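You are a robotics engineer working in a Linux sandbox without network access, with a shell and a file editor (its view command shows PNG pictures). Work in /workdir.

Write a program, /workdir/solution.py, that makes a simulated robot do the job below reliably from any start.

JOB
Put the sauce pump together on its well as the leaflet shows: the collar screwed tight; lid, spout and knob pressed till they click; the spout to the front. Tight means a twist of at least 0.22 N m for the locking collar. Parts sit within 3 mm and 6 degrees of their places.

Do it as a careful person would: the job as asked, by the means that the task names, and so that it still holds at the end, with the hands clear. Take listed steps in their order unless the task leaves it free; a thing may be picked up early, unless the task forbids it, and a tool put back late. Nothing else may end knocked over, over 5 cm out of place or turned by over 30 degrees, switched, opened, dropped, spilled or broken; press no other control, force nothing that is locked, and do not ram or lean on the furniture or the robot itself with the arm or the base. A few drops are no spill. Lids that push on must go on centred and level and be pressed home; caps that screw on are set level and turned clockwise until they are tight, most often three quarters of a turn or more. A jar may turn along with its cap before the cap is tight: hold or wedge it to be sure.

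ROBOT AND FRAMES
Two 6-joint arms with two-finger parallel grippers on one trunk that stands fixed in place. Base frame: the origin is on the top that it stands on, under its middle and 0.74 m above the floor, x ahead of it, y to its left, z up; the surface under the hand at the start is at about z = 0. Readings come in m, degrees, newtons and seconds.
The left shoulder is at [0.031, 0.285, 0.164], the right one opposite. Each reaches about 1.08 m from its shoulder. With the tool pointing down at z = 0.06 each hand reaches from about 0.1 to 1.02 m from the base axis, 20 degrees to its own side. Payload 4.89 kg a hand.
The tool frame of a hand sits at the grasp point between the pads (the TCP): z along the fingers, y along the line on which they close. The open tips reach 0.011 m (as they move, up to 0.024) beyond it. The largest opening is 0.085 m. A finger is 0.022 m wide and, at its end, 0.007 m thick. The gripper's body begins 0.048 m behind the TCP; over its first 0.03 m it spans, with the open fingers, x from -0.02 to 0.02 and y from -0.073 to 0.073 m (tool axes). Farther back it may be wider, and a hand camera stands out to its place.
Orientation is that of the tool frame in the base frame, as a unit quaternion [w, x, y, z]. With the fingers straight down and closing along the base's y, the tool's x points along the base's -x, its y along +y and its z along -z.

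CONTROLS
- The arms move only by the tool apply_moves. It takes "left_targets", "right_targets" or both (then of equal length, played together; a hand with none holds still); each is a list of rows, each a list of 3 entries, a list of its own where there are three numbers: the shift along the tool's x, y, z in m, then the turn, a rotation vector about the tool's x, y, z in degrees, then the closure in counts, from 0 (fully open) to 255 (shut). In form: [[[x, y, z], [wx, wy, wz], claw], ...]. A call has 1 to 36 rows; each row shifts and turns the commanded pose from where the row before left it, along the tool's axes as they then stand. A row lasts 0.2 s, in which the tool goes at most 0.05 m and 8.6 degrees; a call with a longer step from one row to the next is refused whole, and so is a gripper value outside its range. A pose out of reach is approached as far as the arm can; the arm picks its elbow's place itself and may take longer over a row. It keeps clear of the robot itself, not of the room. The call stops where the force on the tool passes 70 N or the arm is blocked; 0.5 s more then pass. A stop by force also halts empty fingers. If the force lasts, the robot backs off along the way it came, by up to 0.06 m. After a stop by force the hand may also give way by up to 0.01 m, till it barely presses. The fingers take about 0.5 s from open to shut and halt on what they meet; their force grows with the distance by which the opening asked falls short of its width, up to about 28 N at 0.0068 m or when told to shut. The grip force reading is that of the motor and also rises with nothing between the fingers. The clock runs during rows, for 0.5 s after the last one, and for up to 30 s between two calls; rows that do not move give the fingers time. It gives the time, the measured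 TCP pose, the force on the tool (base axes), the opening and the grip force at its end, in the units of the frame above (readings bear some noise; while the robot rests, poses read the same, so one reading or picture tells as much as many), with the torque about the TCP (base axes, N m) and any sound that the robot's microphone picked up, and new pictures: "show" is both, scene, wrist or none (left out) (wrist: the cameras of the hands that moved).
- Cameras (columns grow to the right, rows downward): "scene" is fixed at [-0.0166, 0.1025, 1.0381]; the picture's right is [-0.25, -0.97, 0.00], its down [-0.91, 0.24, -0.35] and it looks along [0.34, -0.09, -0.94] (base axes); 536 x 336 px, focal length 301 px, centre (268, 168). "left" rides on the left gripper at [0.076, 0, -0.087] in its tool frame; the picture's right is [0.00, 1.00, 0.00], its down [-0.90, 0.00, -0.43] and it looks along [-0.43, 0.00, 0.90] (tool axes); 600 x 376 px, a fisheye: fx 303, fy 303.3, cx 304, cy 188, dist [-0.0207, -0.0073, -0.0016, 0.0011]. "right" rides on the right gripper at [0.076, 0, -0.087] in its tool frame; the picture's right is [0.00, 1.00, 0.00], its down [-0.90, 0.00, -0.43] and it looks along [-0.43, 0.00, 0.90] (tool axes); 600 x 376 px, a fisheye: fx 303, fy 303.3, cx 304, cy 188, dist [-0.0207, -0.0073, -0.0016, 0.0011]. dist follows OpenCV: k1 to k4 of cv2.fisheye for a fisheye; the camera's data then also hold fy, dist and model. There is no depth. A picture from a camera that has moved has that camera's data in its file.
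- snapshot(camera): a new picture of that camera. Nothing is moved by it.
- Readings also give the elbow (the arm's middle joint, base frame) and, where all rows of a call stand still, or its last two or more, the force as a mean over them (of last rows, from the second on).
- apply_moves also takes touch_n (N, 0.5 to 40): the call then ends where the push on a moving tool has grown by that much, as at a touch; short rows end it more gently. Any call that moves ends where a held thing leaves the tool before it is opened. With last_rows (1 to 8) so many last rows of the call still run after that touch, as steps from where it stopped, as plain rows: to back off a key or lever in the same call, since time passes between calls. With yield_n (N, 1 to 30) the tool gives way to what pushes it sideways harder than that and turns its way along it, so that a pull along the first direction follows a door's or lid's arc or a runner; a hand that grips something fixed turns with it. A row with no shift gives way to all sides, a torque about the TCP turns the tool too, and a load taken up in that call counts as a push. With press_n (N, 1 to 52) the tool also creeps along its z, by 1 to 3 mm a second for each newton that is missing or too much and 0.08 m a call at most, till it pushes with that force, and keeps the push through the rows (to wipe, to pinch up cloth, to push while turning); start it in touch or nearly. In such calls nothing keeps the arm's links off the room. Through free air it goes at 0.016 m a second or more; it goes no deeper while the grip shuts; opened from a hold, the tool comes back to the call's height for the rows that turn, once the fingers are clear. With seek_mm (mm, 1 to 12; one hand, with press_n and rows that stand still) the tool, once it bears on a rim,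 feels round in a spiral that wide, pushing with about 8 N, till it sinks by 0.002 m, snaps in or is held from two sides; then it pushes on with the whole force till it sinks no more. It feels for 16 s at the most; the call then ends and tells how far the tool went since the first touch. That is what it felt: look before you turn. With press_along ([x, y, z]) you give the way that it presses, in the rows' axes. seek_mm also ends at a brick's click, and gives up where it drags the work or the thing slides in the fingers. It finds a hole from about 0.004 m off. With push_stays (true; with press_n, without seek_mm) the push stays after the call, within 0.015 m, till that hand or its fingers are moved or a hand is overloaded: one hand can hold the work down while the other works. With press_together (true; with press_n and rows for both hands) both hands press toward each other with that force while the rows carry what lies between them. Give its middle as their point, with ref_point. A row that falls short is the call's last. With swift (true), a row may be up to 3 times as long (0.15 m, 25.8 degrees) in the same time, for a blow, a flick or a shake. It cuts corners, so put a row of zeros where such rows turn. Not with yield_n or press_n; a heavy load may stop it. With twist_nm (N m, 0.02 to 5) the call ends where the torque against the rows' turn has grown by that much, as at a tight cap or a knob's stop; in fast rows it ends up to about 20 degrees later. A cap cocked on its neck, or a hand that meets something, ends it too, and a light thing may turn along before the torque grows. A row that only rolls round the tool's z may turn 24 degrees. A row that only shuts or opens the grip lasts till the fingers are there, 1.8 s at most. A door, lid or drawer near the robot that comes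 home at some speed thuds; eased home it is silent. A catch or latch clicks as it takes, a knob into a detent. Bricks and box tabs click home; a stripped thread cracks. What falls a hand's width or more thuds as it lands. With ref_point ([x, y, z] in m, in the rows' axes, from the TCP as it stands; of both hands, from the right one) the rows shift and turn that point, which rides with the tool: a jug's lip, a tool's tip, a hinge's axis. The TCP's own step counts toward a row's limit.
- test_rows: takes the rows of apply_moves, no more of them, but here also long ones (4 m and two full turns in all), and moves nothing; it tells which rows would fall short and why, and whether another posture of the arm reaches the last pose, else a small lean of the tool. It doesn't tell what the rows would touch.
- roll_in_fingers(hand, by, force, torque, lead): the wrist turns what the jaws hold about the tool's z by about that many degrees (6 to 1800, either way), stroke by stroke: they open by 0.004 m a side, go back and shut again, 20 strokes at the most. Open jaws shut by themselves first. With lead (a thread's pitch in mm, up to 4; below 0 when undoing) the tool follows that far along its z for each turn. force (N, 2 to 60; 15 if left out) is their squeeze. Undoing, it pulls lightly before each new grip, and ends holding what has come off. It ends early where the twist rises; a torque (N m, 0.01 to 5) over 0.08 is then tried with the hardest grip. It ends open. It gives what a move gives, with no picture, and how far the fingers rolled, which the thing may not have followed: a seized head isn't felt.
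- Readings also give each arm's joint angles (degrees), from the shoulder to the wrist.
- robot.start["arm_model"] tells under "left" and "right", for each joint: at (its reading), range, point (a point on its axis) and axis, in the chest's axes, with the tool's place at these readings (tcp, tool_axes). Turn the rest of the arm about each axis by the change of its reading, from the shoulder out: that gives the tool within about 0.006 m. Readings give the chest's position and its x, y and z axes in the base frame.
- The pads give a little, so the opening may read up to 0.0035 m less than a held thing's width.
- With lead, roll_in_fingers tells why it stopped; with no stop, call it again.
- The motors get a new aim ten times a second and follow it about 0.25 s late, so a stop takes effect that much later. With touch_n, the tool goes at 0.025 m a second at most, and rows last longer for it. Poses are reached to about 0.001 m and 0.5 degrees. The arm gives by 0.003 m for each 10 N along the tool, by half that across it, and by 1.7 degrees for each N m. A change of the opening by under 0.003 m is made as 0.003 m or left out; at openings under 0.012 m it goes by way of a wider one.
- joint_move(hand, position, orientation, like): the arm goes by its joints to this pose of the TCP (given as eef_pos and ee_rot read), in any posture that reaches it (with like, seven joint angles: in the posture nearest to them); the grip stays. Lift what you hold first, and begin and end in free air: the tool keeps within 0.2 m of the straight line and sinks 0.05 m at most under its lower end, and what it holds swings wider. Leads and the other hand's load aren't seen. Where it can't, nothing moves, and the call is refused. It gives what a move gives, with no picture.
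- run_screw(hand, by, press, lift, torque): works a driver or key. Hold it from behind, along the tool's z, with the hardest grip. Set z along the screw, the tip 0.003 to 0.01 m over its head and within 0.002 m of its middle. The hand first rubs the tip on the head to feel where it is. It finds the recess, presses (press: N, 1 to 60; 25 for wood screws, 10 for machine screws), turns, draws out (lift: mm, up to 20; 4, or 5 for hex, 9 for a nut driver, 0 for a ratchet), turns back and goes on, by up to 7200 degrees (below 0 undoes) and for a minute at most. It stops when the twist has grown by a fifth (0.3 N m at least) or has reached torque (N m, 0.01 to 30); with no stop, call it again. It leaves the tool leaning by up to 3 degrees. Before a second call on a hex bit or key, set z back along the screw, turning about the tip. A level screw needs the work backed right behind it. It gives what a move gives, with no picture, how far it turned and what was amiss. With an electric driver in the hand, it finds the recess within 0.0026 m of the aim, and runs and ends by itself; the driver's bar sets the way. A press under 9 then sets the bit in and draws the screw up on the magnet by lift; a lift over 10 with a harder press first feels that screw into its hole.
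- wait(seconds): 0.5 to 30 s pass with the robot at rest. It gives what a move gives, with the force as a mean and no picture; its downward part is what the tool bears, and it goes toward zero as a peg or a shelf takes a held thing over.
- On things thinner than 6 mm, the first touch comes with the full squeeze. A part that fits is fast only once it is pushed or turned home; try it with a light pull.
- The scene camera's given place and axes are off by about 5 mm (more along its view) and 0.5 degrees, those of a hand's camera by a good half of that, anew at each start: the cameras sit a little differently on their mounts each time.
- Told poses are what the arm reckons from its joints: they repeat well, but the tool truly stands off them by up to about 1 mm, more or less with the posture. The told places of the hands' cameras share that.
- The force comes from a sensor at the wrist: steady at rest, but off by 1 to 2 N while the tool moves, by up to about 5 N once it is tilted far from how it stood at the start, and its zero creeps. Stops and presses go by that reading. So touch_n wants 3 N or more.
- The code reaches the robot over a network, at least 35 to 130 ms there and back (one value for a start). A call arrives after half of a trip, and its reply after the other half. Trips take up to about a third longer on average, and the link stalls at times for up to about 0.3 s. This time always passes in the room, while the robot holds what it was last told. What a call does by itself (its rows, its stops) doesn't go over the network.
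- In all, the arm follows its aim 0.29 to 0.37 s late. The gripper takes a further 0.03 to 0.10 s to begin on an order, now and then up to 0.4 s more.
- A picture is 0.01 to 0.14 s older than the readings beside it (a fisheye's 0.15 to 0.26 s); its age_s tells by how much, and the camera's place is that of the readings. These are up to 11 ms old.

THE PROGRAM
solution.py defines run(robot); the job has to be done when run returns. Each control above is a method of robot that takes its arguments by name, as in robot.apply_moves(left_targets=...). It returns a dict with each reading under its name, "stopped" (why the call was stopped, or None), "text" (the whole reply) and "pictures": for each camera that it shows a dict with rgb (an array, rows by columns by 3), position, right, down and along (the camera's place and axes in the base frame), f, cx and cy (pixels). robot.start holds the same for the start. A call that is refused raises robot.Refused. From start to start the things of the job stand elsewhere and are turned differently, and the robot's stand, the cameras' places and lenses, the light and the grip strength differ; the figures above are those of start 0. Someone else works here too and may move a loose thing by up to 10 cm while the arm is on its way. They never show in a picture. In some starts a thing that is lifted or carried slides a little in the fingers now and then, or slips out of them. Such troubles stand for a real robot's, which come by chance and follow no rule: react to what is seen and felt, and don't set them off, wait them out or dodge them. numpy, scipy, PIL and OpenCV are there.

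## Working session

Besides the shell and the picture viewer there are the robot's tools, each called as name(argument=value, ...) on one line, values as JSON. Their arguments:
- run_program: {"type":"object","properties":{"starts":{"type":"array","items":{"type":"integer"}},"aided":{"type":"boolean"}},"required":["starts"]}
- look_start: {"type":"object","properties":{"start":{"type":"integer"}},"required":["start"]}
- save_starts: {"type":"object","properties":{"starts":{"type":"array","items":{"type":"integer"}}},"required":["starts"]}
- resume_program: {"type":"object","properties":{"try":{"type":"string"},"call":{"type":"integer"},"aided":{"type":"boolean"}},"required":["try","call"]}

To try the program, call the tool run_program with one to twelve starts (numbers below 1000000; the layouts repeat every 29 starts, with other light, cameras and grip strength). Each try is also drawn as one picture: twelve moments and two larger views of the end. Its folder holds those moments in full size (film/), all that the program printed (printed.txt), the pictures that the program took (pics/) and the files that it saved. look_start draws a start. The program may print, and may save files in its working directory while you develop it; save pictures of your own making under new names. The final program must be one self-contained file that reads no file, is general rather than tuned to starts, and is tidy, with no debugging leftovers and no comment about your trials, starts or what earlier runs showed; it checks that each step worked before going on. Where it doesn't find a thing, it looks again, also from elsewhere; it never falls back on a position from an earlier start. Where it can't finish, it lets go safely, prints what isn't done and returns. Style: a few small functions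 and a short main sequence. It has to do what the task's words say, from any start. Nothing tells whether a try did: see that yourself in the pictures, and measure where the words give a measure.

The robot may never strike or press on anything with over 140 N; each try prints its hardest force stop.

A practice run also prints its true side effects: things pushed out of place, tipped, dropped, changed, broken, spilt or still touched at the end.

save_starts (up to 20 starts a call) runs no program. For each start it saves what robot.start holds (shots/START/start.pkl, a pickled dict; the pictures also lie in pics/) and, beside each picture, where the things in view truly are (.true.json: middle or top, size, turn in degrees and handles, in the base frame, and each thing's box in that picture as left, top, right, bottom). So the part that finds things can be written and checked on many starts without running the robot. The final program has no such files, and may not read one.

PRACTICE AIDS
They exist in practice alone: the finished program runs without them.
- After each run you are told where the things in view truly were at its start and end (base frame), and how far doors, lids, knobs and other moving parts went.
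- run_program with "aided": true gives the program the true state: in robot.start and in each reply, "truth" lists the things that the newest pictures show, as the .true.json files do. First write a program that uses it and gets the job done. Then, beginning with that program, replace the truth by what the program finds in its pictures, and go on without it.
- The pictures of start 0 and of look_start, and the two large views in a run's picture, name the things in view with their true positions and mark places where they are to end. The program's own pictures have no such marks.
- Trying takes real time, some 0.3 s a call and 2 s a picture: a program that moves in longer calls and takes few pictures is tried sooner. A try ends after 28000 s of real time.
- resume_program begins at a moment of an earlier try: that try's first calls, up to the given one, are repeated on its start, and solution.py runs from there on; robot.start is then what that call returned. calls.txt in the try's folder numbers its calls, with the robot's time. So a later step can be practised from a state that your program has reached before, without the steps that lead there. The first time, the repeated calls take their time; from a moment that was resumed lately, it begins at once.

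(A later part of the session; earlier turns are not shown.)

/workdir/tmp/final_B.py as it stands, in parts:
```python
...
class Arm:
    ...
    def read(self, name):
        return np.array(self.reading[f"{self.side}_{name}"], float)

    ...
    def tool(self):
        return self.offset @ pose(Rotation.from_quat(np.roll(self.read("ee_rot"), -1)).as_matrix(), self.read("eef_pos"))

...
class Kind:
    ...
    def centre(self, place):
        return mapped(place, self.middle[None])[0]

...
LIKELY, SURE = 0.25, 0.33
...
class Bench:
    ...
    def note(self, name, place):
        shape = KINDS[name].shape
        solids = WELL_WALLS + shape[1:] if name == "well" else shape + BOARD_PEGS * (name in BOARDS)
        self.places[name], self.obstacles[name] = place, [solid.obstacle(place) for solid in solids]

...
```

```bash
cd /workdir && sed -n 1120,1482p solution.py
```

```text
    scores = find_all(bench, views)
    bench.note("well", well)
    for name in STEPS:
        if scores[name] < SURE:
            with contextlib.suppress(Trouble):
                locate(bench, name)


def locate(bench, name):
    """Find exactly where a part is from nearby, looking further afield if it is not where it was last known."""
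    kind, views = KINDS[name], []
    for attempt in range(6):
        if name in bench.places:
            centre = kind.centre(bench.places[name])
            close = look_at(bench, bench.arms, centre, 0.16 + kind.size / 3, (12, 12) if inside_well(centre, bench.places) else (15, 40))
            if not close:
                raise Trouble(f"neither hand can get near the {name}")
            reach = 0.02 + kind.size / 2
            place, score = search(name, close, bench.table, bench.places, (centre - reach, centre + reach), may_lean=True)
            if score > SURE:
                bench.note(name, place)
                return close
            bench.forget(name)
            if attempt == 0:
                bench.lose(name, centre)
            views += close
        views = views[-8:] + look_round(bench, bench.arms, 1 + min(attempt, 3))
        place, score = search(name, views, bench.table, bench.places, bench.table, may_lean=attempt > 1)
        if score > LIKELY:
            bench.note(name, place)
    raise Trouble(f"the {name} was not found")


# ---------------------------------------------------------------- choosing grips

PAD_HALF = 0.011


def grips(name):
    """Hand poses in a part's frame that pinch it across its axis, the hand leaning by up to a right angle."""
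    frames = [shift(offset - 0.009 * np.sin(lean), 0, floor + PAD_HALF * abs(np.sin(lean))) @ turn(Y, np.degrees(lean))
              for lean in np.radians(range(-90, 91, 15)) for floor in STEPS[name].floors for offset in (0, -0.005, 0.005)]
    return (YAWS[:, None] @ np.array(frames) @ DOWN @ shift(z=-tip_reach(KINDS[name].width))).reshape(-1, 4, 4)


def bite(kind, place, tools):
    """How far in from the pads' edges they would touch the part."""
    solid = kind.shape[0]
    axis = np.linspace(-Z, Z, 25) * (solid.half[2] - 0.002) * (solid.kind != "ball")
    local = (mapped(place @ solid.frame, axis) - tools[:, None, :3, 3]) @ tools[:, :3, :3]
    return np.minimum(PAD_HALF - np.abs(local[..., 0]), tip_reach(kind.width) - local[..., 2]).max(-1)


def room_for(arm, ways, opening, ignore=(), load=None):
    """The least clearance of the hand, or of its load, over several arrays of poses, for each index."""
    spheres = hand_spheres(opening) if load is None else load
    return np.min([arm.clearance(joints_for(arm.side, tools), spheres, ignore) for tools in ways], 0)


def grip_room(arm, name, place, tools, spare):
    """How far the hand, open by spare more than the part's width, could be off at these poses and still grip it."""
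    kind = KINDS[name]
    room = bite(kind, place, tools) - 0.002
    for opening in (kind.width + spare, kind.width + 0.005):
        good = room > -0.02
        room[good] = np.minimum(room[good], room_for(arm, [tools[good]], opening))
    return room


def wriggle(arm, name, place, tool, spare):
    """Search round a hand pose that is short of room for one that has more."""
    rng, kind = np.random.default_rng(0), KINDS[name]
    pivot, room = shift(z=tip_reach(kind.width) - 0.004), -1
    for scale in 0.7 ** np.arange(8):
        steps = rng.normal(size=(150, 6)) * (0.003, 0.002, 0.002, 0.08, 0.12, 0.12) * scale
        tools = np.array([tool] + [tool @ pivot @ nudge(step) @ inverse(pivot) for step in steps])
        askew = np.abs(tools[:, :3, 1] @ place[:3, 2]) * (kind.shape[0].kind != "ball")
        rooms = grip_room(arm, name, place, tools, spare) - 0.05 * np.maximum(askew - 0.1, 0)
        tool, room = tools[rooms.argmax()], rooms.max()
    return room, tool


def grip_options(bench, name):
    """Arms, hand poses and spare openings for gripping a part, the best first."""
    kind, place = KINDS[name], bench.places[name]
    tools = place @ grips(name)
    tools = tools[(tools[:, 2, 2] < 0.01) & (bite(kind, place, tools) > 0.003)]
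    leans = np.arccos(-(tools[:, :3, 2] @ np.c_[Z, place[:3, 2]]).clip(-1, 1))
    merits = 300 * np.minimum(bite(kind, place, tools), 0.008) - (leans + leans ** 2) @ (0.7, 0.4)
    for spare in (0.016, 0.008):
        options, rooms = [], [grip_room(arm, name, place, tools, spare) for arm in bench.arms]
        for arm, room in zip(bench.arms, rooms):
            good = room > 0.0003
            ease = room_for(arm, [tools[good], shift(z=0.11) @ tools[good]], kind.width + spare, (name, "table"))
            grades = (merits[good] + 150 * np.minimum(ease, 0.012) + 500 * np.minimum(room[good], 0.0018)
                      - 0.2 * effort(arm, joints_for(arm.side, tools[good])))
            options += [(grade, arm, tool) for grade, tool in zip(grades[ease > 0], tools[good][ease > 0])]
        yield from ((arm, tool, spare) for _, arm, tool in sorted(options, key=lambda option: -option[0]))
    options = [(*wriggle(arm, name, place, tools[index], spare), arm)
               for arm, room in zip(bench.arms, rooms) for index in np.argsort(-room)[:4]]
    yield from ((arm, tool, spare) for room, tool, arm in sorted(options, key=lambda option: -option[0]) if room > -0.001)


def put_options(arm, name, held, targets):
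    """The hand poses, the best first, that bring a held part to one of the targets with room above and behind."""
    tools = targets @ inverse(held)
    ways = [shift(z=height) @ tools for height in (0.006, 0.05, 0.11)] + [tools @ shift(z=-back) for back in (0.04, 0.08)]
    opening = KINDS[name].width + 0.012
    good = room_for(arm, ways, opening, (name,)) > 0.002
    good[good] = room_for(arm, [way[good] for way in ways[:2]], opening, ("table", "well", *STEPS), KINDS[name].wrapped(held, 0.006)) > 0.002
    ease = room_for(arm, [way[good] for way in ways[1:3]], opening, (name,))
    costs = effort(arm, joints_for(arm.side, tools[good])) - 100 * np.minimum(ease, 0.015)
    return tools[good][np.argsort(costs)]


def way_down(arm, name, tool, spare, least, margin):
    """How high above tool, least or more, the wide open hand has room and a way straight down with that margin; 0 if nowhere."""
    heights = np.arange(5, 170, 5) / 1000
    above = np.array([shift(z=height) @ tool for height in heights])
    narrow, wide = (room_for(arm, [above], opening, (name,)) for opening in (KINDS[name].width + spare, WIDEST))
    good = (np.minimum.accumulate(narrow) > margin - 0.0015) & (wide > 0.002) & (heights >= least)
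    return heights[good.argmax()] * good.any()


def plan_grip(bench, name, targets, least):
    """The arm, hand pose, spare opening and height of approach with which a part can be taken and brought to a target.
    Poses much like one to which there was no way are passed over."""
    can_put, blocked = {}, {side: [] for side in SIDES}
    for arm, tool, spare in grip_options(bench, name):
        held, joints = inverse(tool) @ bench.places[name], joints_for(arm.side, tool) / (10, 10, 10, 10, 10, 40)
        if len(blocked[arm.side]) >= 10 or any(np.abs(joints - other).max() < 1 for other in blocked[arm.side]):
            continue
        key = (arm.side, *np.round(held[:3, 2], 1), *np.round(held[:3, 3] * 100))
        if key not in can_put:
            can_put[key] = len(put_options(arm, name, held, targets)) > 0
        height = can_put[key] and way_down(arm, name, tool, spare, least, bench.margins[name])
        if height:
            if arm.way_to(shift(z=height) @ tool, [tool]) is not None:
                return arm, tool, spare, height
            blocked[arm.side].append(joints)
    return None


def things_round(bench, name):
    """All that stands on the table besides this part."""
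    return [*MAST, *FEET.values()] + [part for other, parts in bench.obstacles.items() if other not in (name, "table") for part in parts]


def free_places(bench, name):
    """Poses in which a part may be set down on the table, well away from all else."""
    cells = TABLE_CELLS[(np.abs(TABLE_CELLS - (0.3, 0, 0)) < (0.17, 0.58, 1)).all(-1)]
    gaps = np.min([distance_to(part, cells) for part in things_round(bench, name)]
                  + [distance_to(foot, cells) - 0.08 for foot in FEET.values()], 0)
    spots = []
    for _ in range(4):
        if gaps.max() > KINDS[name].size / 2 + 0.02:
            spots.append(shift(*cells[gaps.argmax(), :2]))
            gaps[length(cells - cells[gaps.argmax()]) < 0.12] = 0
    return (np.reshape(spots, (-1, 1, 4, 4)) @ YAWS[::2]).reshape(-1, 4, 4)


# ---------------------------------------------------------------- taking things up and putting them down

def holds(arm):
    """Whether the fingers' opening shows that the part they took is still between them."""
    return arm.part is not None and abs(arm.opening - KINDS[arm.part].width) < 0.005


def check_grip(arm):
    if not holds(arm):
        raise Trouble(f"the {arm.part} is not in the {arm.side} hand")


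def take(bench, name, targets):
    """Grip and lift a part so that it can be brought to one of the targets. Returns the arm, or None if neither can."""
    views = [] if name in bench.fitted else locate(bench, name)
    kind, place = KINDS[name], bench.places[name]
    plan = plan_grip(bench, name, targets, 0.11 if name in bench.fitted or inside_well(kind.centre(place), bench.places) else 0.055)
    if plan is None:
        return None
    arm, tool, spare, height = plan
    if not arm.travel(shift(z=height) @ tool, [tool]):
        raise Trouble(f"there is no way to the {name}")
    if views and not still_there(bench, name, bench.view(arm), views):
        bench.lose(name, place[:3, 3])
        raise Trouble(f"the {name} has moved")
    arm.open_to(kind.width + spare)
    arm.glide(shift(z=height) @ tool)
    arm.glide(tool, 0.005, touch_n=6)
    if arm.tool[2, 3] - tool[2, 3] > 0.004:
        bench.margins[name] += 0.002
        raise Trouble(f"the hand met something on its way to the {name}")
    arm.open_to(0)
    arm.part, arm.held = name, inverse(tool) @ place
    if holds(arm) and arm.rise(height, 0.01, touch_n=40)["stopped"] and holds(arm):
        arm.glide(tool, touch_n=10)
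        arm.part = None
        arm.open_to(kind.width + spare)
        raise Trouble(f"the {name} is stuck")
    bench.forget(name)
    check_grip(arm)
    return arm


def still_there(bench, name, view, earlier):
    """Whether a new view shows a part where the earlier ones did."""
    kind, place = KINDS[name], bench.places[name]
    screens = [(WELL_WALLS, bench.places["well"])]
    if len(Edges(kind.shape, place, view, screens).points) < 15:
        return True
    now, before = (fit(kind.shape, place, views, (0.001, 0.001, 0.001, 0.01, 0.01, 0.01), None, screens, rounds=1)[1]
                   for views in ([view], earlier))
    return now > 0.5 * before


def measure_held(bench, arm, doubt):
    """See with both cameras how the part sits in the fingers. Unless in doubt, only a plain sign counts as its having swung."""
    kind, place = KINDS[arm.part], arm.tool @ arm.held
    views = [bench.view(arm)] + look_at(bench, [arm.other], place[:3, 3] - 0.005 * Z, 0.15 + kind.size / 2, (62,))
    pads = arm.tool @ shift(z=tip_reach(kind.width) - 0.008)
    screens = [(KINDS[name].shape, bench.places[name]) for name in bench.fitted]
    slid = [shift(z=-by) @ place for by in (0, 0.004, 0.008)]
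    swung = slid[:2] + [pads @ turn(Y, by) @ inverse(pads) @ place for by in (10, -10, 22, -22)]
    seen, sharpness = best_fit(kind.shape, slid, views, (0.001, 0.0007, 0.0012, 0.006, 0.008, 0.006), pads, screens)
    other, sharper = best_fit(kind.shape, swung, views, (0.003, 0.001, 0.003, 0.015, 0.07, 0.03), pads, screens)
    check_grip(arm)
    arm.held = inverse(arm.tool) @ (other if sharper > sharpness * (1.07 if doubt else 1.28) else seen)
    return views


def bring(arm, targets, height):
    """Carry the held part to so high above the best of the targets. Returns the hand's pose at that target."""
    for tool in put_options(arm, arm.part, arm.held, targets)[:6]:
        if arm.travel(shift(z=height) @ tool, [tool, tool @ shift(z=-0.08)]):
            check_grip(arm)
            return tool
    raise Trouble(f"there is no way to bring the {arm.part} to its place")


def hover(bench, arm, targets, height, doubt=False):
    """Hold the part exactly so high above one of the targets. Returns the hand's pose at that target, and the last views.
    The ball and the spring have no clear outline, but room to spare: they are taken to sit as they were gripped."""
    tool, views = bring(arm, targets, height), []
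    for _ in range(0 if arm.part in ("ball", "spring") else 3):
        before, views = tool, measure_held(bench, arm, doubt)
        tool = bring(arm, targets, height)
        if length(tool[:3, 3] - before[:3, 3]) < 0.008 and length(rotation_between(before, tool)) < 8:
            break
    arm.glide(shift(z=height) @ tool)
    return tool, views


def lower(arm, tool):
    """Bring the hand straight down to tool, feeling for the way in if the part lands on a rim. True if it got there."""
    for feel in (False, True, False):
        arm.rise(tool[2, 3] - arm.tool[2, 3] - 0.001, 0.004, touch_n=6)
        if arm.tool[2, 3] - tool[2, 3] < 0.0025:
            return True
        if feel:
            arm.rows(arm.still(4), press_n=8, seek_mm=4, press_along=(-arm.tool[2, :3]).tolist())
    return False


def let_go(bench, arm):
    """Open the fingers, note where the part was left, and back the hand off."""
    name, place = arm.part, arm.tool @ arm.held
    arm.open_to(KINDS[name].width + 0.012)
    arm.part = None
    bench.note(name, place)
    arm.glide(arm.tool @ shift(z=-0.08))
    arm.open_to(WIDEST)


def set_down(bench, arm):
    """Stand the held part on a free place of the table or, failing that, lay it there."""
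    for rest in KINDS[arm.part].rests:
        targets = free_places(bench, arm.part) @ rest
        if len(put_options(arm, arm.part, arm.held, targets)):
            lower(arm, hover(bench, arm, targets, 0.04)[0])
            return let_go(bench, arm)
    raise Trouble(f"there is no place to put the {arm.part} down")


def ways_out(bench, name):
    """Points over a hemmed-in part for the hand to swing about: the well's mouth, or some on the part's freest side."""
    kind, place = KINDS[name], bench.places[name]
    if inside_well(kind.centre(place), bench.places):
        return [bench.places["well"][:3, 3]]
    spheres, ways = kind.wrapped(place), YAWS[:, :3, 0]
    way = ways[gap_to(things_round(bench, name), spheres[:, :3] + 0.03 * ways[:, None], spheres[:, 3]).argmax()]
    return [(place @ kind.shape[0].frame)[:3, 3] + way * out for out in (0.015, 0.045, 0.08)]


def drag_clear(bench, name):
    """Roll or drag a part away from what hems it in, with the shut finger tips as far back on its top as there is room."""
    kind, place, options = KINDS[name], bench.places[name], []
    top = np.r_[(place @ kind.shape[0].frame)[:2, 3], kind.top(place)]
    for pivot, back in itertools.product(ways_out(bench, name), kind.width * np.array([0.1, 0.3, 0.5])):
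        outward = unit((pivot - top) * (1, 1, 0))
        ways = [shift(*tip) @ turn(np.cross(Z, outward), np.degrees(np.arctan((pivot - tip) @ outward / 0.085)))
                @ YAWS @ DOWN @ shift(z=-tip_reach(0)) for tip in top + np.outer(np.linspace(0, 0.03, 3) - back, outward)]
        options += [(-min(room, 0.002) - 0.2 * back, arm, ways[0][index], ways[-1][index])
                    for arm in bench.arms for index, room in enumerate(room_for(arm, ways, 0, (name,))) if room > 0]
    for _, arm, first, last in cheapest(options, 8):
        if arm.travel(shift(z=0.11) @ first, [first, last]):
            arm.open_to(0)
            arm.glide(shift(z=0.008) @ first, 0.005, touch_n=6)
            arm.rise(-0.012, 0.001, touch_n=3)
            arm.follow(line(arm.tool, last, 0.001), press_n=4)
            arm.rise(0.01, 0.002)
            arm.rise(0.11)
            return arm.open_to(WIDEST)


def move_aside(bench, name):
    """Move a part to a free place of the table, if can be upright."""
    for rest in KINDS[name].rests[:2]:
        arm = take(bench, name, free_places(bench, name) @ rest)
        if arm:
            return set_down(bench, arm)
    drag_clear(bench, name)
    bench.margins[name] = 0.0
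    raise Trouble(f"neither hand can take the {name}")


def free_hands(bench):
    """After trouble: put down what a hand still holds, if need be right where it is, and get the open hands up from the things."""
    for arm in bench.arms:
        if holds(arm):
            arm.rise(max(0.25 - arm.tool[2, 3], 0.04), touch_n=15)
            with contextlib.suppress(Trouble):
                set_down(bench, arm)
        if holds(arm):
            arm.rise(-arm.tool[2, 3], touch_n=5)
        if arm.part:
            bench.lose(arm.part, arm.tool[:3, 3])
            arm.part = None
            arm.open_to(arm.opening + 0.01)
        if arm.claw:
            arm.rise(max(0.15 - arm.tool[2, 3], 0.05))
            arm.open_to(WIDEST)


def persist(bench, step, *arguments, tries=7):
    """Do a step, and after trouble do it again; from the third time on, the arms begin from free postures."""
    for attempt in range(tries):
        try:
            free_hands(bench)
            for arm in bench.arms if attempt > 1 else ():
                arm.retire()
            return step(bench, *arguments)
        except Trouble as trouble:
            if attempt == tries - 1:
                raise
            print(f"Trying again: {trouble}.")


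# ---------------------------------------------------------------- the job

TIGHT, PITCH, STROKE = 0.42, 0.003, 160


def stack_top(bench):
```

```bash
cd /workdir && sed -n 296,392p solution.py; sed -n 700,975p solution.py
```

```text
    def call(self, control, **arguments):
        reply = getattr(self.robot, control)(**arguments)
        self.reading.update(reply)
        sounds = reply["text"].partition("heard")[2]
        self.clicked |= "snap" in sounds or "click" in sounds
        self.popped |= "pop" in sounds
        return reply

    def rows(self, rows, **options):
        return self.call("apply_moves", **{f"{self.side}_targets": rows}, **options)

    def still(self, count):
        return [[[0, 0, 0], [0, 0, 0], self.claw]] * count

    def open_to(self, opening):
        self.claw = int(np.clip(255 * (1 - opening / WIDEST), 0, 255))
        self.rows(self.still(3))

    def follow(self, poses, rest=0, **options):
        """Move through the poses; returns the reply of the last call."""
        poses = [self.tool] + list(poses)
        rows = [[(inverse(a) @ b)[:3, 3].tolist(), rotation_between(a, b).tolist(), self.claw] for a, b in zip(poses, poses[1:])]
        rows += self.still(rest)
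        for first in range(0, len(rows), 36):
            reply = self.rows(rows[first:first + 36], **options)
            if reply["stopped"]:
                break
        return reply

    def glide(self, goal, step=0.015, **options):
        """Move straight to goal."""
        return self.follow(line(self.tool, goal, step), rest=2, **options)

    def rise(self, height, step=0.015, **options):
        """Move straight up, or down if height is below 0."""
        return self.glide(shift(z=height) @ self.tool, step, **options)

    def roll_to(self, angle, lead=0.0, **options):
        """Turn the hand about its own axis, going along it by lead for each full turn."""
        by = angle - self.roll
        count = 1 + int(abs(by) / (8 if lead else 15))
        return self.rows([[[0, 0, lead * by / count / 360], [0, 0, by / count], self.claw]] * count + self.still(2), **options)

    def run_path(self, path, goal=None):
        tools = list(posture(self.side, path)[0])
        poses = [self.tool]
        for tool, after in zip(tools[1:-1], tools[2:]):
            if len(line(poses[-1], after)) > 1:
                poses += line(poses[-1], tool)
        poses += line(poses[-1], tools[-1] if goal is None else goal)
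        reply = self.follow(poses[1:], rest=2)
        if reply["stopped"] or length(self.tool[:3, 3] - poses[-1][:3, 3]) > 0.01:
            raise Trouble(f"the {self.side} arm did not get through: {reply['stopped']}")

    def parks(self):
        """Free postures in which the empty arm may wait, the nearest first."""
        parks = PARKS + (0, 0, 0, 0, 0, self.joints[5])
        parks = parks[(np.minimum(self.clearance(parks), self.gap_to_other(parks, self.other.joints)) > 0.008) & (self.part is None)]
        return list(parks[np.argsort(np.abs(parks - self.joints) @ (3, 1, 1, 0, 0, 0))])

    def retire(self):
        """Go and wait in the nearest free posture to which there is a way."""
        for park in self.parks():
            path = self.route(self.joints, park, self.other.joints)
            if path is not None:
                return self.run_path(path)

    def way_to(self, goal, then=()):
        """The paths of the other arm (None if it may stay) and of this one to goal, with room for the poses in then."""
        wanted = joints_for(self.side, [goal, *then])
        if np.isnan(wanted[0, 0]):
            return None
        wanted, here = wanted[~np.isnan(wanted[:, 0])], self.other.joints
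        stands = (there for there in [here, *self.other.parks()] if self.gap_to_other(wanted, there).min() > 0.008)
        for attempt, there in enumerate(itertools.islice(stands, 7)):
            aside = None if there is here else self.other.route(here, there, self.joints, tries=10)
            path = self.route(self.joints, wanted[0], there, tries=10 + 10 * attempt) if there is here or aside is not None else None
            if path is not None:
                return aside, path
        return None

    def travel(self, goal, then=()):
        """Go to goal, the other arm making room first if need be. False if there is no free way."""
        way = self.way_to(goal, then)
        if way is None:
            return False
        if way[0] is not None:
            self.other.run_path(way[0])
        self.run_path(way[1], goal)
        return True


# ---------------------------------------------------------------- pictures

CAMERA = shift(0.076, 0, -0.087) @ turn(Y, -25.5) @ turn(Z, 90)
FAR = 4


# ---------------------------------------------------------------- the things of the job (origin: middle of the foot)

class Kind:
    """What a thing looks like. leans: how it may rest besides upright; span: the range of its headings (0 if round);
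    cover: how much of its outline it fills."""

    def __init__(self, colour, shape, leans=(), span=0, cover=1.0):
        self.mirrors, self.colour = colour == "metal", "grey" if colour == "metal" else colour
        self.shape, self.span, self.cover = shape, span, cover
        self.points = np.vstack([solid.hull() for solid in shape])
        self.middle = (self.points.min(0) + self.points.max(0)) / 2
        self.size = np.ptp(self.points, axis=0).max()
        self.lengthwise = np.eye(3)[np.ptp(self.points, axis=0).argmax()] * self.size / 20
        self.width = 2 * shape[0].half[0]
        self.spheres = np.vstack([solid.spheres() for solid in shape])
        self.rests = [np.eye(4)] + [shift(z=-mapped(lean, self.points)[:, 2].min()) @ lean for lean in leans]

    def centre(self, place):
        return mapped(place, self.middle[None])[0]

    def top(self, place):
        return mapped(place, self.points)[:, 2].max()

    def wrapped(self, place, grow=0.0):
        """Spheres (x, y, z, radius) that wrap it at place."""
        return np.c_[mapped(place, self.spheres[:, :3]), self.spheres[:, 3] + grow]


KINDS = {
    "leaflet": Kind("grey", [box((0.002, 0.42), 0, 0.299, frame=shift(-0.0958, 0, 0.0046) @ turn(Y, 30)),
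                             box((0.193, 0.42), 0, 0.004)], span=90),
    "well": Kind("metal", [box(0.13, 0.008, 0.098, 0.1105), box(0.13, 0, 0.008), box((0.023, 0.174), 0, 0.002)], span=90),
    "board": Kind("blue", [box((0.245, 0.07), 0, 0.008)], span=180),
    "other board": Kind("blue", [box((0.245, 0.07), 0, 0.008)], span=180),
    "lid": Kind("metal", [tube(0.044, 0.011, 0.033, 0.034), box(0.13, 0.0085, 0.011), box(0.108, 0, 0.0085)], span=90),
    "knob": Kind("red", [tube(0.038, 0.012, 0.0218), tube(0.024, 0, 0.012), ball(0.037, 0.018, 0.0256)],
                 [turn(Y, 96), turn(Y, 62), turn(Y, 180)]),
    "ring": Kind("yellow", [tube(0.0255, 0, 0.015, 0.014)], [turn(Y, 90)]),
    "collar": Kind("dark", [tube(0.0515, 0, 0.025, 0.0145)]),
    "barrel": Kind("metal", [tube(0.0415, 0.085, 0.095, 0.027), tube(0.0315, 0, 0.085)], [turn(Y, 86.6)]),
    "spout": Kind("metal", [tube(0.028, 0, 0.034), tube(0.009, 0.034, 0.043), pipe(0.0085, (0.012, 0.024), (0.084, 0.0265)),
                            pipe(0.0085, (0.084, 0.0265), (0.096, 0.0075))], [turn(Y, 6) @ turn(X, a) for a in (90, -90)], 360),
    "plunger": Kind("metal", [tube(0.0135, 0.011, 0.105), tube(0.0245, 0, 0.011)], [turn(Y, 93.3)]),
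    "spring": Kind("grey", [tube(0.022, 0, 0.05, 0.018)], [turn(Y, 90)], cover=0.7),
    "ball": Kind("metal", [ball(0.016, 0, 0.016)]),
}
BOARDS = ("board", "other board")
WELL_INSIDE, WELL_RIM, STEP_UP = 0.055, 0.098, 0.008
WELL_WALLS = [box((0.01, 0.13), 0, WELL_RIM, frame=turn(Z, yaw) @ shift(0.06)) for yaw in range(0, 360, 90)]
BOARD_PEGS = [tube(size, 0, 0.022, frame=shift(x * way)) for size, x in ((0.04, 0.09), (0.018, 0.03)) for way in (1, -1)]

# For each part in the leaflet's order: how low on it the fingers may grip, the height of its foot over the table
# when the hand has brought it down, and the height at which it ends.
Step = collections.namedtuple("Step", "floors brought seat clicks")
STEPS = {
    "lid": Step((0.013,), 0.0934, 0.092, True),
    "barrel": Step((0.083,), 0.0425, 0.0405, False),
    "ball": Step((0.002,), 0.1375, 0.042, False),
    "spring": Step((0.032,), 0.1075, 0.048, False),
    "plunger": Step((0.085,), 0.0985, 0.0985, False),
    "collar": Step((0.0125,), 0.124, 0.115, False),
    "ring": Step((0.002, 0.007), 0.14, 0.14, False),
    "spout": Step((-0.004, 0.012), 0.1935, 0.188, True),
    "knob": Step((0.008, 0.013), 0.2235, 0.222, True),
}


# ---------------------------------------------------------------- finding things

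LIKELY, SURE = 0.25, 0.33


def grid(low, high, cell):
    """Points (rows, columns, 3) that cover a rectangle of the plane z = 0."""
    return np.dstack(np.meshgrid(*(np.arange(a, b, cell) for a, b in zip(low[:2], high[:2])), [0.0]))


def template(kind, rest):
    """Points on the top of a resting thing, the first well in from its edges, and as many round it."""
    corners, cell, margin = mapped(rest, kind.points), max(0.001, kind.size / 80), max(0.008, kind.size / 9)
    points = grid(corners.min(0) - margin, corners.max(0) + margin, cell)
    rays = unit(points.reshape(-1, 3) - 20 * Z)
    depth, normals, in_bore = cast(kind.shape, rest, 20 * Z, rays)
    top = (np.isfinite(depth) & ~in_bore & (normals[:, 2] > 0.45)).reshape(points.shape[:2])
    apart, nearest = distance_transform_edt(~top, cell, return_indices=True)
    points[..., 2] = 20 + (depth * rays[:, 2]).reshape(top.shape)[tuple(nearest)]
    rng, heights = np.random.default_rng(0), points[top][:, 2]
    anchor = points[top][(distance_transform_edt(top, cell)[top] - np.abs(heights - np.percentile(heights, 25))).argmax()]
    return np.vstack([anchor, rng.choice(points[top], 59)]), rng.choice(points[(apart > 0.35 * margin) & (apart < margin)], 60)


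def evidence(scenes, colour, points):
    """How surely (0 to 1) the scenes (views with their usable pixels) show that colour at the points."""
    seen, total = np.zeros(len(points)), 0.25
    for view, usable in scenes:
        amounts, weights = view.show(colour, points, usable)
        seen, total = seen + amounts * weights, total + weights
    return seen / total


def template_match(scenes, colour, points, places, cell):
    """For each of the places, how much more of the colour is seen on a template than round it."""
    cells = np.round(mapped(places, np.vstack(points)) / cell).astype(int)
    _, first, back = np.unique(cells @ (1, 2 ** 14, 2 ** 28), return_index=True, return_inverse=True)
    return evidence(scenes, colour, cells.reshape(-1, 3)[first] * cell)[back].reshape(len(places), 2, -1).mean(-1) @ (1, -0.7)


def silhouette_match(scenes, kind, place):
    """How well (up to 1) the thing's colour fills its outline in the views, and ends there. Upright metal mirrors the table."""
    rng, margin, sums = np.random.default_rng(0), max(0.008, kind.size / 12), np.array([[0.05, 0.25], [0.1, 0.25]])
    cloud = np.vstack([mapped(place @ solid.frame, rng.uniform(-1, 1, (500, 3)) * (solid.half + grow))
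                       for solid in kind.shape for grow in (0, margin)])
    for view, usable in scenes:
        amounts, weights = view.show(kind.colour, cloud, usable)
        if weights.any():
            eye = view.camera[:3, 3]
            rays = unit(cloud - eye)
            depth, normals, in_bore = cast(kind.shape, place, eye, rays, 0.0005)
            mirrors_table = kind.mirrors & (rays[:, 2] - 2 * dot(rays, normals) * normals[:, 2] < 0.15)
            inside = np.isfinite(depth) & ~in_bore & ~mirrors_table
            around = np.isinf(cast(kind.shape, place, eye, rays, -0.25 * margin)[0])
            for total, region in zip(sums, (inside, around)):
                total += np.array([amounts @ (weights * region), weights @ region]) / max(region.sum(), 30)
    return np.clip(sums[:, 0] / sums[:, 1] @ (1, -1) / kind.cover, 0, 1)


def paint(image, view, points, value, rim=5):
    """Fill the part of the image that the points span, and clear a rim of so many pixels."""
    local = mapped(inverse(view.camera), points)
    ahead = unit(local)[:, 2] > 0.08
    if ahead.sum() > 2:
        corners = points[ahead][cv2.convexHull(np.float32(local[ahead, :2] / local[ahead, 2:]), returnPoints=False)[:, 0]]
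        outline = [view.project(np.linspace(corners, np.roll(corners, -1, 0), 6, axis=1).reshape(-1, 3)).astype(np.int32)]
        cv2.polylines(cv2.fillPoly(image, outline, value), outline, True, 0, rim)
    return image


def usable_pixels(view, table, others, in_well, snug):
    """Where a view shows the table's top (or the inside of the well) and none of the other things, with a margin unless snug."""
    if in_well:
        mouth = box(2 * WELL_INSIDE - 0.004, WELL_RIM, WELL_RIM).hull()
        usable = paint(0 * view.free, view, mapped(others["well"], mouth), 1) & view.free
    else:
        eye, rays = view.camera[:3, 3], view.rays @ view.camera[:3, :3].T
        ground = eye[:2] - eye[2] * rays[..., :2] / np.minimum(rays[..., 2:], -1e-3)
        usable = cv2.resize(((ground > table[0]) & (ground < table[1])).all(-1).astype(np.uint8), view.free.shape[::-1]) & view.free
    for name, place in others.items():
        if not in_well or (name != "well" and inside_well(KINDS[name].centre(place), others)):
            for solid in KINDS[name].shape:
                paint(usable, view, mapped(place, solid.hull(0 if snug else 0.002)), 0, 1 if snug else 5)
    return usable


def inside_well(points, places):
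    if "well" not in places:
        return np.zeros(np.shape(points)[:-1], bool)
    return distance_to(block(places["well"], WELL_INSIDE, WELL_INSIDE, WELL_RIM - 0.01), points) < 0


def height_under(points, places):
    """The height of the table, board or well's floor under each of the points."""
    raised = inside_well(points * (1, 1, 0), places)
    for name in set(BOARDS) & set(places):
        raised |= distance_to(KINDS[name].shape[0].obstacle(places[name]), points * (1, 1, 0)) < 0.001
    return STEP_UP * raised


def proposals(kind, scenes, ground, cell):
    """The poses of a thing over some points of the ground that its colour suggests."""
    found = []
    for rest in kind.rests:
        inside, around = template(kind, rest)
        merit = evidence(scenes, kind.colour, ground + inside[0, 2] * Z)
        seeds = ground[np.sort(np.argsort(-merit)[:min(1000, (merit > 0.15).sum())])]
        span = kind.span or (1 if tilt_of(rest) % 180 < 1 else 360)
        turns = [turn(Z, yaw) @ shift(*-inside[0, :2]) for yaw in np.arange(-span / 2, span / 2, np.clip(0.9 / kind.size, 7.5, 30))]
        if len(seeds):
            trials = (np.array([shift(*seed) for seed in seeds])[:, None] @ turns).reshape(-1, 4, 4)
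            match = np.concatenate([template_match(scenes, kind.colour, (inside, around), trials[first:first + 6000], cell / 2)
                                    for first in range(0, len(trials), 6000)])
            for _ in range(3):
                best = trials[match.argmax()]
                found.append((match.max(), best @ rest))
                match[length(mapped(trials, inside[:8]) - mapped(best, inside[:8])).mean(-1) < max(0.008, kind.size / 6)] = 0
    least = max([0.1] + [0.4 * match for match, _ in found])
    return [place for match, place in found if match > least]


def nearest_views(scenes, kind, place, count=4):
    """The views that show most of a thing."""
    shown = [view.show(kind.colour, mapped(place, kind.points), usable)[1].mean() for view, usable in scenes]
    return [scenes[index][0] for index in np.argsort(shown)[::-1][:count] if shown[index] > 0.2 * max(shown)]


def search_bore(kind, scenes, ground, well):
    """A dark thing in the dark well shows only by its outline and its black bore. Returns its pose, and how sure that is."""
    def blackness(feet):
        bore = grid((-0.004, -0.004), (0.005, 0.005), 0.004).reshape(-1, 3) + kind.top(np.eye(4)) * Z
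        fits_in = np.abs(mapped(inverse(well), feet)).max(-1) < WELL_INSIDE - kind.width / 2 + 0.003
        return fits_in * evidence(scenes, "black", (feet[:, None] + bore).reshape(-1, 3)).reshape(len(feet), -1).mean(-1)

    guesses = [shift(*foot) for foot in ground[np.argsort(-blackness(ground))[:8]]]
    views, spread = nearest_views(scenes, kind, guesses[0]), (0.004, 0.004, 0.001, 0.003, 0.003, 0.003)
    place, sharpness = best_fit(kind.shape, guesses, views, spread, None, [(WELL_WALLS, well)])
    return place, np.sqrt(sharpness * blackness(place[None, :3, 3])[0])


def search(name, views, table, places, area, may_lean=False):
    """The pose of a thing within area that the views bear out best, and how well (0 to 1), given the other things.
    If there is none to be sure of, the thing may stand snug against another."""
    kind, best = KINDS[name], (None, 0.0)
    cell = max(0.003, kind.size / 22)
    ground = grid(*area, cell).reshape(-1, 3)
    if name not in ("well", "leaflet", *BOARDS):
        ground[:, 2] = height_under(ground, places)
    others = {other: place for other, place in places.items() if other != name and (name in BOARDS or other not in BOARDS)}
    screens = [(WELL_WALLS, others["well"])] if "well" in others else []
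    for in_well, snug in ((False, False), (True, False), (False, True)):
        zone = ground[inside_well(ground, others) == in_well]
        if not len(zone) or (in_well and kind.size > 2 * WELL_INSIDE) or (snug and best[1] > SURE):
            continue
        scenes = [(view, usable_pixels(view, table, others, in_well, snug)) for view in views]
        if in_well and kind.colour == "dark":
            best = max(best, search_bore(kind, scenes, zone, others["well"]), key=lambda result: result[1])
            continue
        for guess in proposals(kind, scenes, zone, cell):
            off, upright = max(0.004, kind.size / 30), 1 if tilt_of(guess) < 1 or name == "spout" else 0.93
            spreads = [((off, off, 0.001, 0.003, 0.003, 0.07), 1), ((off, off, 0.004, 0.2, 0.2, 0.1), 0.92)]
            for spread, odds in spreads[:1 + may_lean]:
                given = nearest_views(scenes, kind, guess), spread, pose(position=kind.centre(guess)), screens
                place, sharpness = fit(kind.shape, guess, *given)
                if kind.size > 0.2:
                    place, sharpness = best_fit(kind.shape, [place @ shift(*by * kind.lengthwise) for by in (0, -1, 1, -2, 2)], *given)
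                odds *= (0.8 if snug else 1) * (0.8 if mapped(place, kind.points)[:, 2].min() < -0.0045 else 1)
                score = upright * odds * np.sqrt(sharpness * silhouette_match(scenes, kind, place))
                best = max(best, (place, score), key=lambda result: result[1])
    return best


# ---------------------------------------------------------------- looking round

TABLE_CELLS = grid((0, -0.72), (0.55, 0.73), 0.04).reshape(-1, 3) + 0.01 * Z


class Bench:
    """The two arms, and what is known of the things before them."""

    def __init__(self, robot):
        reading = dict(robot.start)
        self.obstacles, self.places, self.table = {"table": [block(shift(z=-1), 3, 3, 1)]}, {}, None
        self.arms = left, right = [Arm(robot, side, reading, self.obstacles) for side in SIDES]
        left.other, right.other = right, left
        self.need, self.fitted, self.margins = np.ones(len(TABLE_CELLS)), [], dict.fromkeys(STEPS, 0.0)

    def note(self, name, place):
        shape = KINDS[name].shape
        solids = WELL_WALLS + shape[1:] if name == "well" else shape + BOARD_PEGS * (name in BOARDS)
        self.places[name], self.obstacles[name] = place, [solid.obstacle(place) for solid in solids]

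    def forget(self, name):
        self.places.pop(name, None)
        self.obstacles.pop(name, None)
        self.fitted = [other for other in self.fitted if other != name]

    def lose(self, name, point):
        """A part is missing, most likely near this point: all of the table needs looking at again."""
        self.forget(name)
        self.need = 0.1 + np.exp(-(length((TABLE_CELLS - point)[:, :2]) / 0.17) ** 2)

    def view(self, arm, picture=None):
        self.need *= 1 - 0.65 * sight(arm, arm.joints, TABLE_CELLS)
        return View(arm, picture or arm.call("snapshot", camera=arm.side)["pictures"][arm.side])


def on_well(bench, height):
```

```bash
cd /workdir && python3 - <<'E'
s=open('tmp/final_B.py').read()
old="""        reply = getattr(self.robot, control)(**arguments)
        self.reading.update(reply)
"""
new="""        reply = getattr(self.robot, control)(**arguments)
        self.reading.update(reply)
        if control != "snapshot":
            import traceback
            chain = ">".join(f"{f.name}:{f.lineno}" for f in traceback.extract_stack()[-6:-1])
            with open("log.txt", "a") as log:
                print(reply.get("time"), self.side, chain, np.round(self.tool[:3, 3], 4), np.round(self.tool[:3, 2], 2), "open", self.opening,
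                      "F", reply.get(self.side + "_force"), "stop", reply["stopped"], file=log)
"""
assert old in s
s=s.replace(old,new)
old2="""    arm, tool, spare, height = plan
"""
new2="""    arm, tool, spare, height = plan
    with open("log.txt", "a") as log:
        print("TAKE", name, np.round(kind.centre(place), 4), np.round(place[:3, 2], 2), "spare", spare, "known", list(bench.places), file=log)
"""
assert old2 in s
s=s.replace(old2,new2)
old3="""            if score > SURE:
                bench.note(name, place)
                return close
"""
new3="""            with open("log.txt", "a") as log:
                print("LOCATE", name, attempt, round(score, 3), None if place is None else np.round(kind.centre(place), 4), file=log)
"""+old3
assert old3 in s
s=s.replace(old3,new3)
open('solution.py','w').write(s)
E
python3 -m py_compile solution.py
```

```text
(no output)
```

run_program(starts=[1035], aided=true)

```text
start 1035: the program ran to its end; ended at 766 s after 254 calls; force stops 2, the hardest at 87 N; side effects: none; picture: runs/057_start1035/film.png
truly, at the start (base frame, m): pump barrel middle [0.171, 0.26, 0.048], turned 49.0 degrees; valve ball middle [0.172, 0.542, 0.008], turned 169.0 degrees; pump spring middle [0.391, 0.359, 0.025], turned -13.0 degrees; pump plunger middle [0.25, 0.608, 0.061], turned -77.0 degrees; portion ring middle [0.173, 0.194, 0.008], turned 147.0 degrees; well lid middle [0.474, 0.014, 0.017], turned 130.0 degrees; locking collar middle [0.404, -0.129, 0.013], turned 150.0 degrees; spout head middle [0.32, 0.208, 0.015], turned 16.0 degrees; pump knob middle [0.157, -0.121, 0.013], turned -27.0 degrees; drying board middle [0.253, -0.01, 0.011], turned -90.0 degrees; leaflet middle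 [0.589, 0.375, 0.133], turned -96.0 degrees; drying board middle [0.27, 0.52, 0.012], turned -77.0 degrees
truly, at the end (base frame, m): pump barrel middle [0.308, 0.25, 0.088], turned 36.0 degrees; pump spring middle [0.391, 0.359, 0.025], turned -13.0 degrees; portion ring middle [0.173, 0.194, 0.008], turned 147.0 degrees; well lid middle [0.308, 0.25, 0.109], turned 180.0 degrees; locking collar middle [0.404, -0.129, 0.013], turned 150.0 degrees; spout head middle [0.315, 0.21, 0.016], turned 17.0 degrees; pump knob middle [0.157, -0.121, 0.013], turned -27.0 degrees; drying board middle [0.253, -0.01, 0.011], turned -90.0 degrees; leaflet middle [0.589, 0.375, 0.133], turned -96.0 degrees; drying board middle [0.27, 0.52, 0.012], turned -77.0 degrees
Trying again: the hand met something on its way to the spring.
Trying again: the hand met something on its way to the spring.
Trying again: the spring is not in the left hand.
Trying again: neither hand can take the spring.
Trying again: the spring is not in the right hand.
Trying again: the spring is not in the left hand.
Not done: neither hand can take the spring. Still to fit: spring, plunger, collar, ring, spout, knob.
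```

```bash
cd /workdir && cp tmp/final_B.py solution.py && md5sum solution.py && d=$(ls -d runs/*_start1035 | tail -1) && echo $d && grep -n "TAKE\|LOCATE\|stop stopped\|stop [^N]" $d/log.txt | cut -c1-420
```

```text
bc531be8956bc9d1fc4e1dd5fd590a25  solution.py
runs/057_start1035
21:LOCATE lid 0 0.724 [0.4751 0.0144 0.0164]
22:TAKE lid [0.4751 0.0144 0.0164] [0. 0. 1.] spare 0.016 known ['leaflet', 'well', 'board', 'other board', 'lid', 'knob', 'ring', 'collar', 'barrel', 'spout', 'ball', 'plunger', 'spring']
47:LOCATE barrel 0 0.446 [0.1716 0.2601 0.0471]
48:TAKE barrel [0.1716 0.2601 0.0471] [ 0. -0.  1.] spare 0.016 known ['leaflet', 'well', 'board', 'other board', 'knob', 'ring', 'collar', 'barrel', 'spout', 'ball', 'plunger', 'spring', 'lid']
72:LOCATE ball 0 0.605 [0.1718 0.5417 0.0077]
73:TAKE ball [0.1718 0.5417 0.0077] [ 0. -0.  1.] spare 0.016 known ['leaflet', 'well', 'board', 'other board', 'knob', 'ring', 'collar', 'spout', 'ball', 'plunger', 'spring', 'lid', 'barrel']
89:LOCATE spring 0 0.437 [0.332  0.1653 0.0113]
90:TAKE spring [0.332  0.1653 0.0113] [1.   0.03 0.  ] spare 0.008 known ['leaflet', 'well', 'board', 'other board', 'knob', 'ring', 'collar', 'spout', 'plunger', 'spring', 'lid', 'barrel', 'ball']
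93:366.3 left fit_part:1642>take:1317>glide:333>follow:326>rows:311 [0.3491 0.1558 0.1114] [ 0.18  0.54 -0.82] open 0.0304 F [1.4, -2.5, 0.2] stop stopped in row 3 (left hand): the force on the tool passed its limit at 87 N (the readings are from after the stop); the commanded pose is now the measured one
94:367.6 left fit_part:1642>take:1318>glide:333>follow:326>rows:311 [0.3489 0.1557 0.1074] [ 0.19  0.52 -0.83] open 0.0296 F [0.8, -2.2, -0.9] stop stopped in row 3 (left hand): the force on the tool changed by as much as was asked; the commanded pose now lies on the row's line, as far along as the tool got
99:LOCATE spring 0 0.397 [0.3309 0.1652 0.0116]
102:LOCATE spring 0 0.386 [0.3301 0.1655 0.0113]
103:TAKE spring [0.3301 0.1655 0.0113] [-0.99 -0.12  0.07] spare 0.008 known ['leaflet', 'well', 'board', 'other board', 'knob', 'ring', 'collar', 'spout', 'plunger', 'spring', 'lid', 'barrel', 'ball']
107:418.6 left move_aside:1447>take:1318>glide:333>follow:326>rows:311 [0.3128 0.1521 0.0366] [ 0.14  0.46 -0.88] open 0.0304 F [0.5, 0.0, -0.4] stop stopped in row 15 (left hand): the force on the tool changed by as much as was asked; the commanded pose now lies on the row's line, as far along as the tool got
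114:LOCATE spring 0 0.427 [0.3219 0.165  0.0123]
117:LOCATE spring 0 0.354 [0.3201 0.1657 0.0114]
118:TAKE spring [0.3201 0.1657 0.0114] [-0.85 -0.53  0.  ] spare 0.008 known ['leaflet', 'well', 'board', 'other board', 'knob', 'ring', 'collar', 'spout', 'plunger', 'spring', 'lid', 'barrel', 'ball']
133:LOCATE spring 1 0.483 [0.3347 0.1688 0.0103]
136:LOCATE spring 0 0.47 [0.3256 0.1673 0.0109]
139:LOCATE spring 0 0.496 [0.3354 0.1691 0.0097]
142:538.5 left move_aside:1450>drag_clear:1436>glide:333>follow:326>rows:311 [0.3424 0.1619 0.0526] [-0.5   0.51 -0.7 ] open 0.0 F [0.2, -1.4, -0.5] stop stopped in row 22 (left hand): the force on the tool changed by as much as was asked; the commanded pose now lies on the row's line, as far along as the tool got
143:539.7 left drag_clear:1437>rise:337>glide:333>follow:326>rows:311 [0.3424 0.1619 0.0527] [-0.5   0.51 -0.7 ] open 0.0 F [0.4, -1.2, -1.1] stop stopped in row 3 (left hand): the force on the tool changed by as much as was asked; the commanded pose now lies on the row's line, as far along as the tool got
152:LOCATE spring 0 0.355 [0.3325 0.1669 0.0111]
153:TAKE spring [0.3325 0.1669 0.0111] [-0.97 -0.26 -0.  ] spare 0.008 known ['leaflet', 'well', 'board', 'other board', 'knob', 'ring', 'collar', 'spout', 'plunger', 'lid', 'barrel', 'ball', 'spring']
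158:587.4 right fit_part:1642>take:1318>glide:333>follow:326>rows:311 [0.3143 0.153  0.0327] [ 0.19  0.46 -0.87] open 0.0304 F [-0.6, -1.0, -0.1] stop stopped in row 17 (right hand): the force on the tool changed by as much as was asked; the commanded pose now lies on the row's line, as far along as the tool got
168:LOCATE spring 1 0.457 [0.3298 0.1671 0.011 ]
172:LOCATE spring 0 0.473 [0.3359 0.1695 0.0197]
176:LOCATE spring 0 0.462 [0.3367 0.1707 0.0111]
177:TAKE spring [0.3367 0.1707 0.0111] [-0.87 -0.49 -0.  ] spare 0.008 known ['leaflet', 'well', 'board', 'other board', 'knob', 'ring', 'collar', 'spout', 'plunger', 'lid', 'barrel', 'ball', 'spring']
194:LOCATE spring 1 0.478 [0.3392 0.1674 0.0113]
197:LOCATE spring 0 0.432 [0.3251 0.1727 0.0103]
200:LOCATE spring 0 0.396 [0.3242 0.1618 0.0249]
205:759.0 left fit_part:1644>move_aside:1450>drag_clear:1438>follow:326>rows:311 [0.3366 0.1542 0.0515] [ 0.04 -0.03 -1.  ] open 0.0 F [0.5, -0.2, 0.9] stop stopped in row 24 (left hand): the force on the tool passed its limit at 70 N (the readings are from after the stop); the commanded pose is now the measured one
```

```bash
cd /workdir && sed -n '86,98p;200,210p' runs/057_start1035/log.txt | cut -c1-300
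```

```text
341.9 left look_at:1068>travel:390>run_path:352>follow:326>rows:311 [0.343  0.2153 0.195 ] [-0.19  0.19 -0.96] open 0.085 F [0.0, -0.3, -0.3] stop None
345.7 left look_at:1068>travel:390>run_path:352>follow:326>rows:311 [0.3466 0.1668 0.1322] [-0.02 -0.   -1.  ] open 0.085 F [0.0, 0.4, 0.4] stop None
352.1 left look_at:1068>travel:390>run_path:352>follow:326>rows:311 [0.3275 0.1582 0.0982] [-0.    0.41 -0.91] open 0.085 F [0.5, -0.1, -0.9] stop None
LOCATE spring 0 0.437 [0.332  0.1653 0.0113]
TAKE spring [0.332  0.1653 0.0113] [1.   0.03 0.  ] spare 0.008 known ['leaflet', 'well', 'board', 'other board', 'knob', 'ring', 'collar', 'spout', 'plunger', 'spring', 'lid', 'barrel', 'ball']
358.8 left take:1311>travel:390>run_path:352>follow:326>rows:311 [0.3487 0.1529 0.0957] [ 0.19  0.47 -0.86] open 0.085 F [0.4, -0.1, -0.9] stop None
365.2 left persist:1480>fit_part:1642>take:1316>open_to:318>rows:311 [0.3484 0.1576 0.1132] [ 0.19  0.53 -0.83] open 0.0376 F [-8.3, 24.1, 53.7] stop None
366.3 left fit_part:1642>take:1317>glide:333>follow:326>rows:311 [0.3491 0.1558 0.1114] [ 0.18  0.54 -0.82] open 0.0304 F [1.4, -2.5, 0.2] stop stopped in row 3 (left hand): the force on the tool passed its limit at 87 N (the readings are from after the stop); the commanded pose is now the measured 
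367.6 left fit_part:1642>take:1318>glide:333>follow:326>rows:311 [0.3489 0.1557 0.1074] [ 0.19  0.52 -0.83] open 0.0296 F [0.8, -2.2, -0.9] stop stopped in row 3 (left hand): the force on the tool changed by as much as was asked; the commanded pose now lies on the row's line, as far along as the too
369.5 left free_hands:1469>rise:337>glide:333>follow:326>rows:311 [0.3482 0.1573 0.1575] [ 0.19  0.51 -0.84] open 0.0296 F [1.0, -0.2, -1.1] stop None
371.3 left run:1733>persist:1477>free_hands:1470>open_to:318>rows:311 [0.3482 0.1572 0.1574] [ 0.19  0.51 -0.84] open 0.085 F [1.0, -0.1, -1.5] stop None
376.1 left look_at:1068>travel:390>run_path:352>follow:326>rows:311 [0.3716 0.1424 0.0857] [-0.2   0.11 -0.97] open 0.085 F [0.0, -0.4, -0.1] stop None
383.8 left look_at:1068>travel:390>run_path:352>follow:326>rows:311 [0.3318 0.1571 0.0977] [ 0.    0.41 -0.91] open 0.085 F [0.5, -0.5, -0.9] stop None
LOCATE spring 0 0.396 [0.3242 0.1618 0.0249]
742.1 left drag_clear:1434>travel:390>run_path:352>follow:326>rows:311 [0.3211 0.1633 0.1822] [-0.25  0.15 -0.96] open 0.085 F [0.5, -0.8, -0.7] stop None
744.1 left fit_part:1644>move_aside:1450>drag_clear:1435>open_to:318>rows:311 [0.3211 0.1633 0.1821] [-0.25  0.15 -0.96] open 0.0 F [0.5, -0.8, -0.9] stop None
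749.5 left move_aside:1450>drag_clear:1436>glide:333>follow:326>rows:311 [0.3204 0.1652 0.082 ] [-0.25  0.15 -0.96] open 0.0 F [0.7, -0.9, 0.2] stop None
753.1 left drag_clear:1437>rise:337>glide:333>follow:326>rows:311 [0.3207 0.1652 0.0697] [-0.25  0.15 -0.96] open 0.0 F [0.3, -1.1, 0.0] stop None
759.0 left fit_part:1644>move_aside:1450>drag_clear:1438>follow:326>rows:311 [0.3366 0.1542 0.0515] [ 0.04 -0.03 -1.  ] open 0.0 F [0.5, -0.2, 0.9] stop stopped in row 24 (left hand): the force on the tool passed its limit at 70 N (the readings are from after the stop); the commanded pose is now the
761.6 left drag_clear:1439>rise:337>glide:333>follow:326>rows:311 [0.3368 0.1542 0.0624] [ 0.04 -0.03 -1.  ] open 0.0 F [0.6, -0.2, 0.5] stop None
764.3 left drag_clear:1440>rise:337>glide:333>follow:326>rows:311 [0.3368 0.154  0.1719] [ 0.04 -0.03 -1.  ] open 0.0 F [0.5, -0.2, 0.3] stop None
766.3 left fit_part:1644>move_aside:1450>drag_clear:1441>open_to:318>rows:311 [0.3368 0.154  0.1718] [ 0.04 -0.03 -1.  ] open 0.085 F [0.5, -0.2, 0.3] stop None
```

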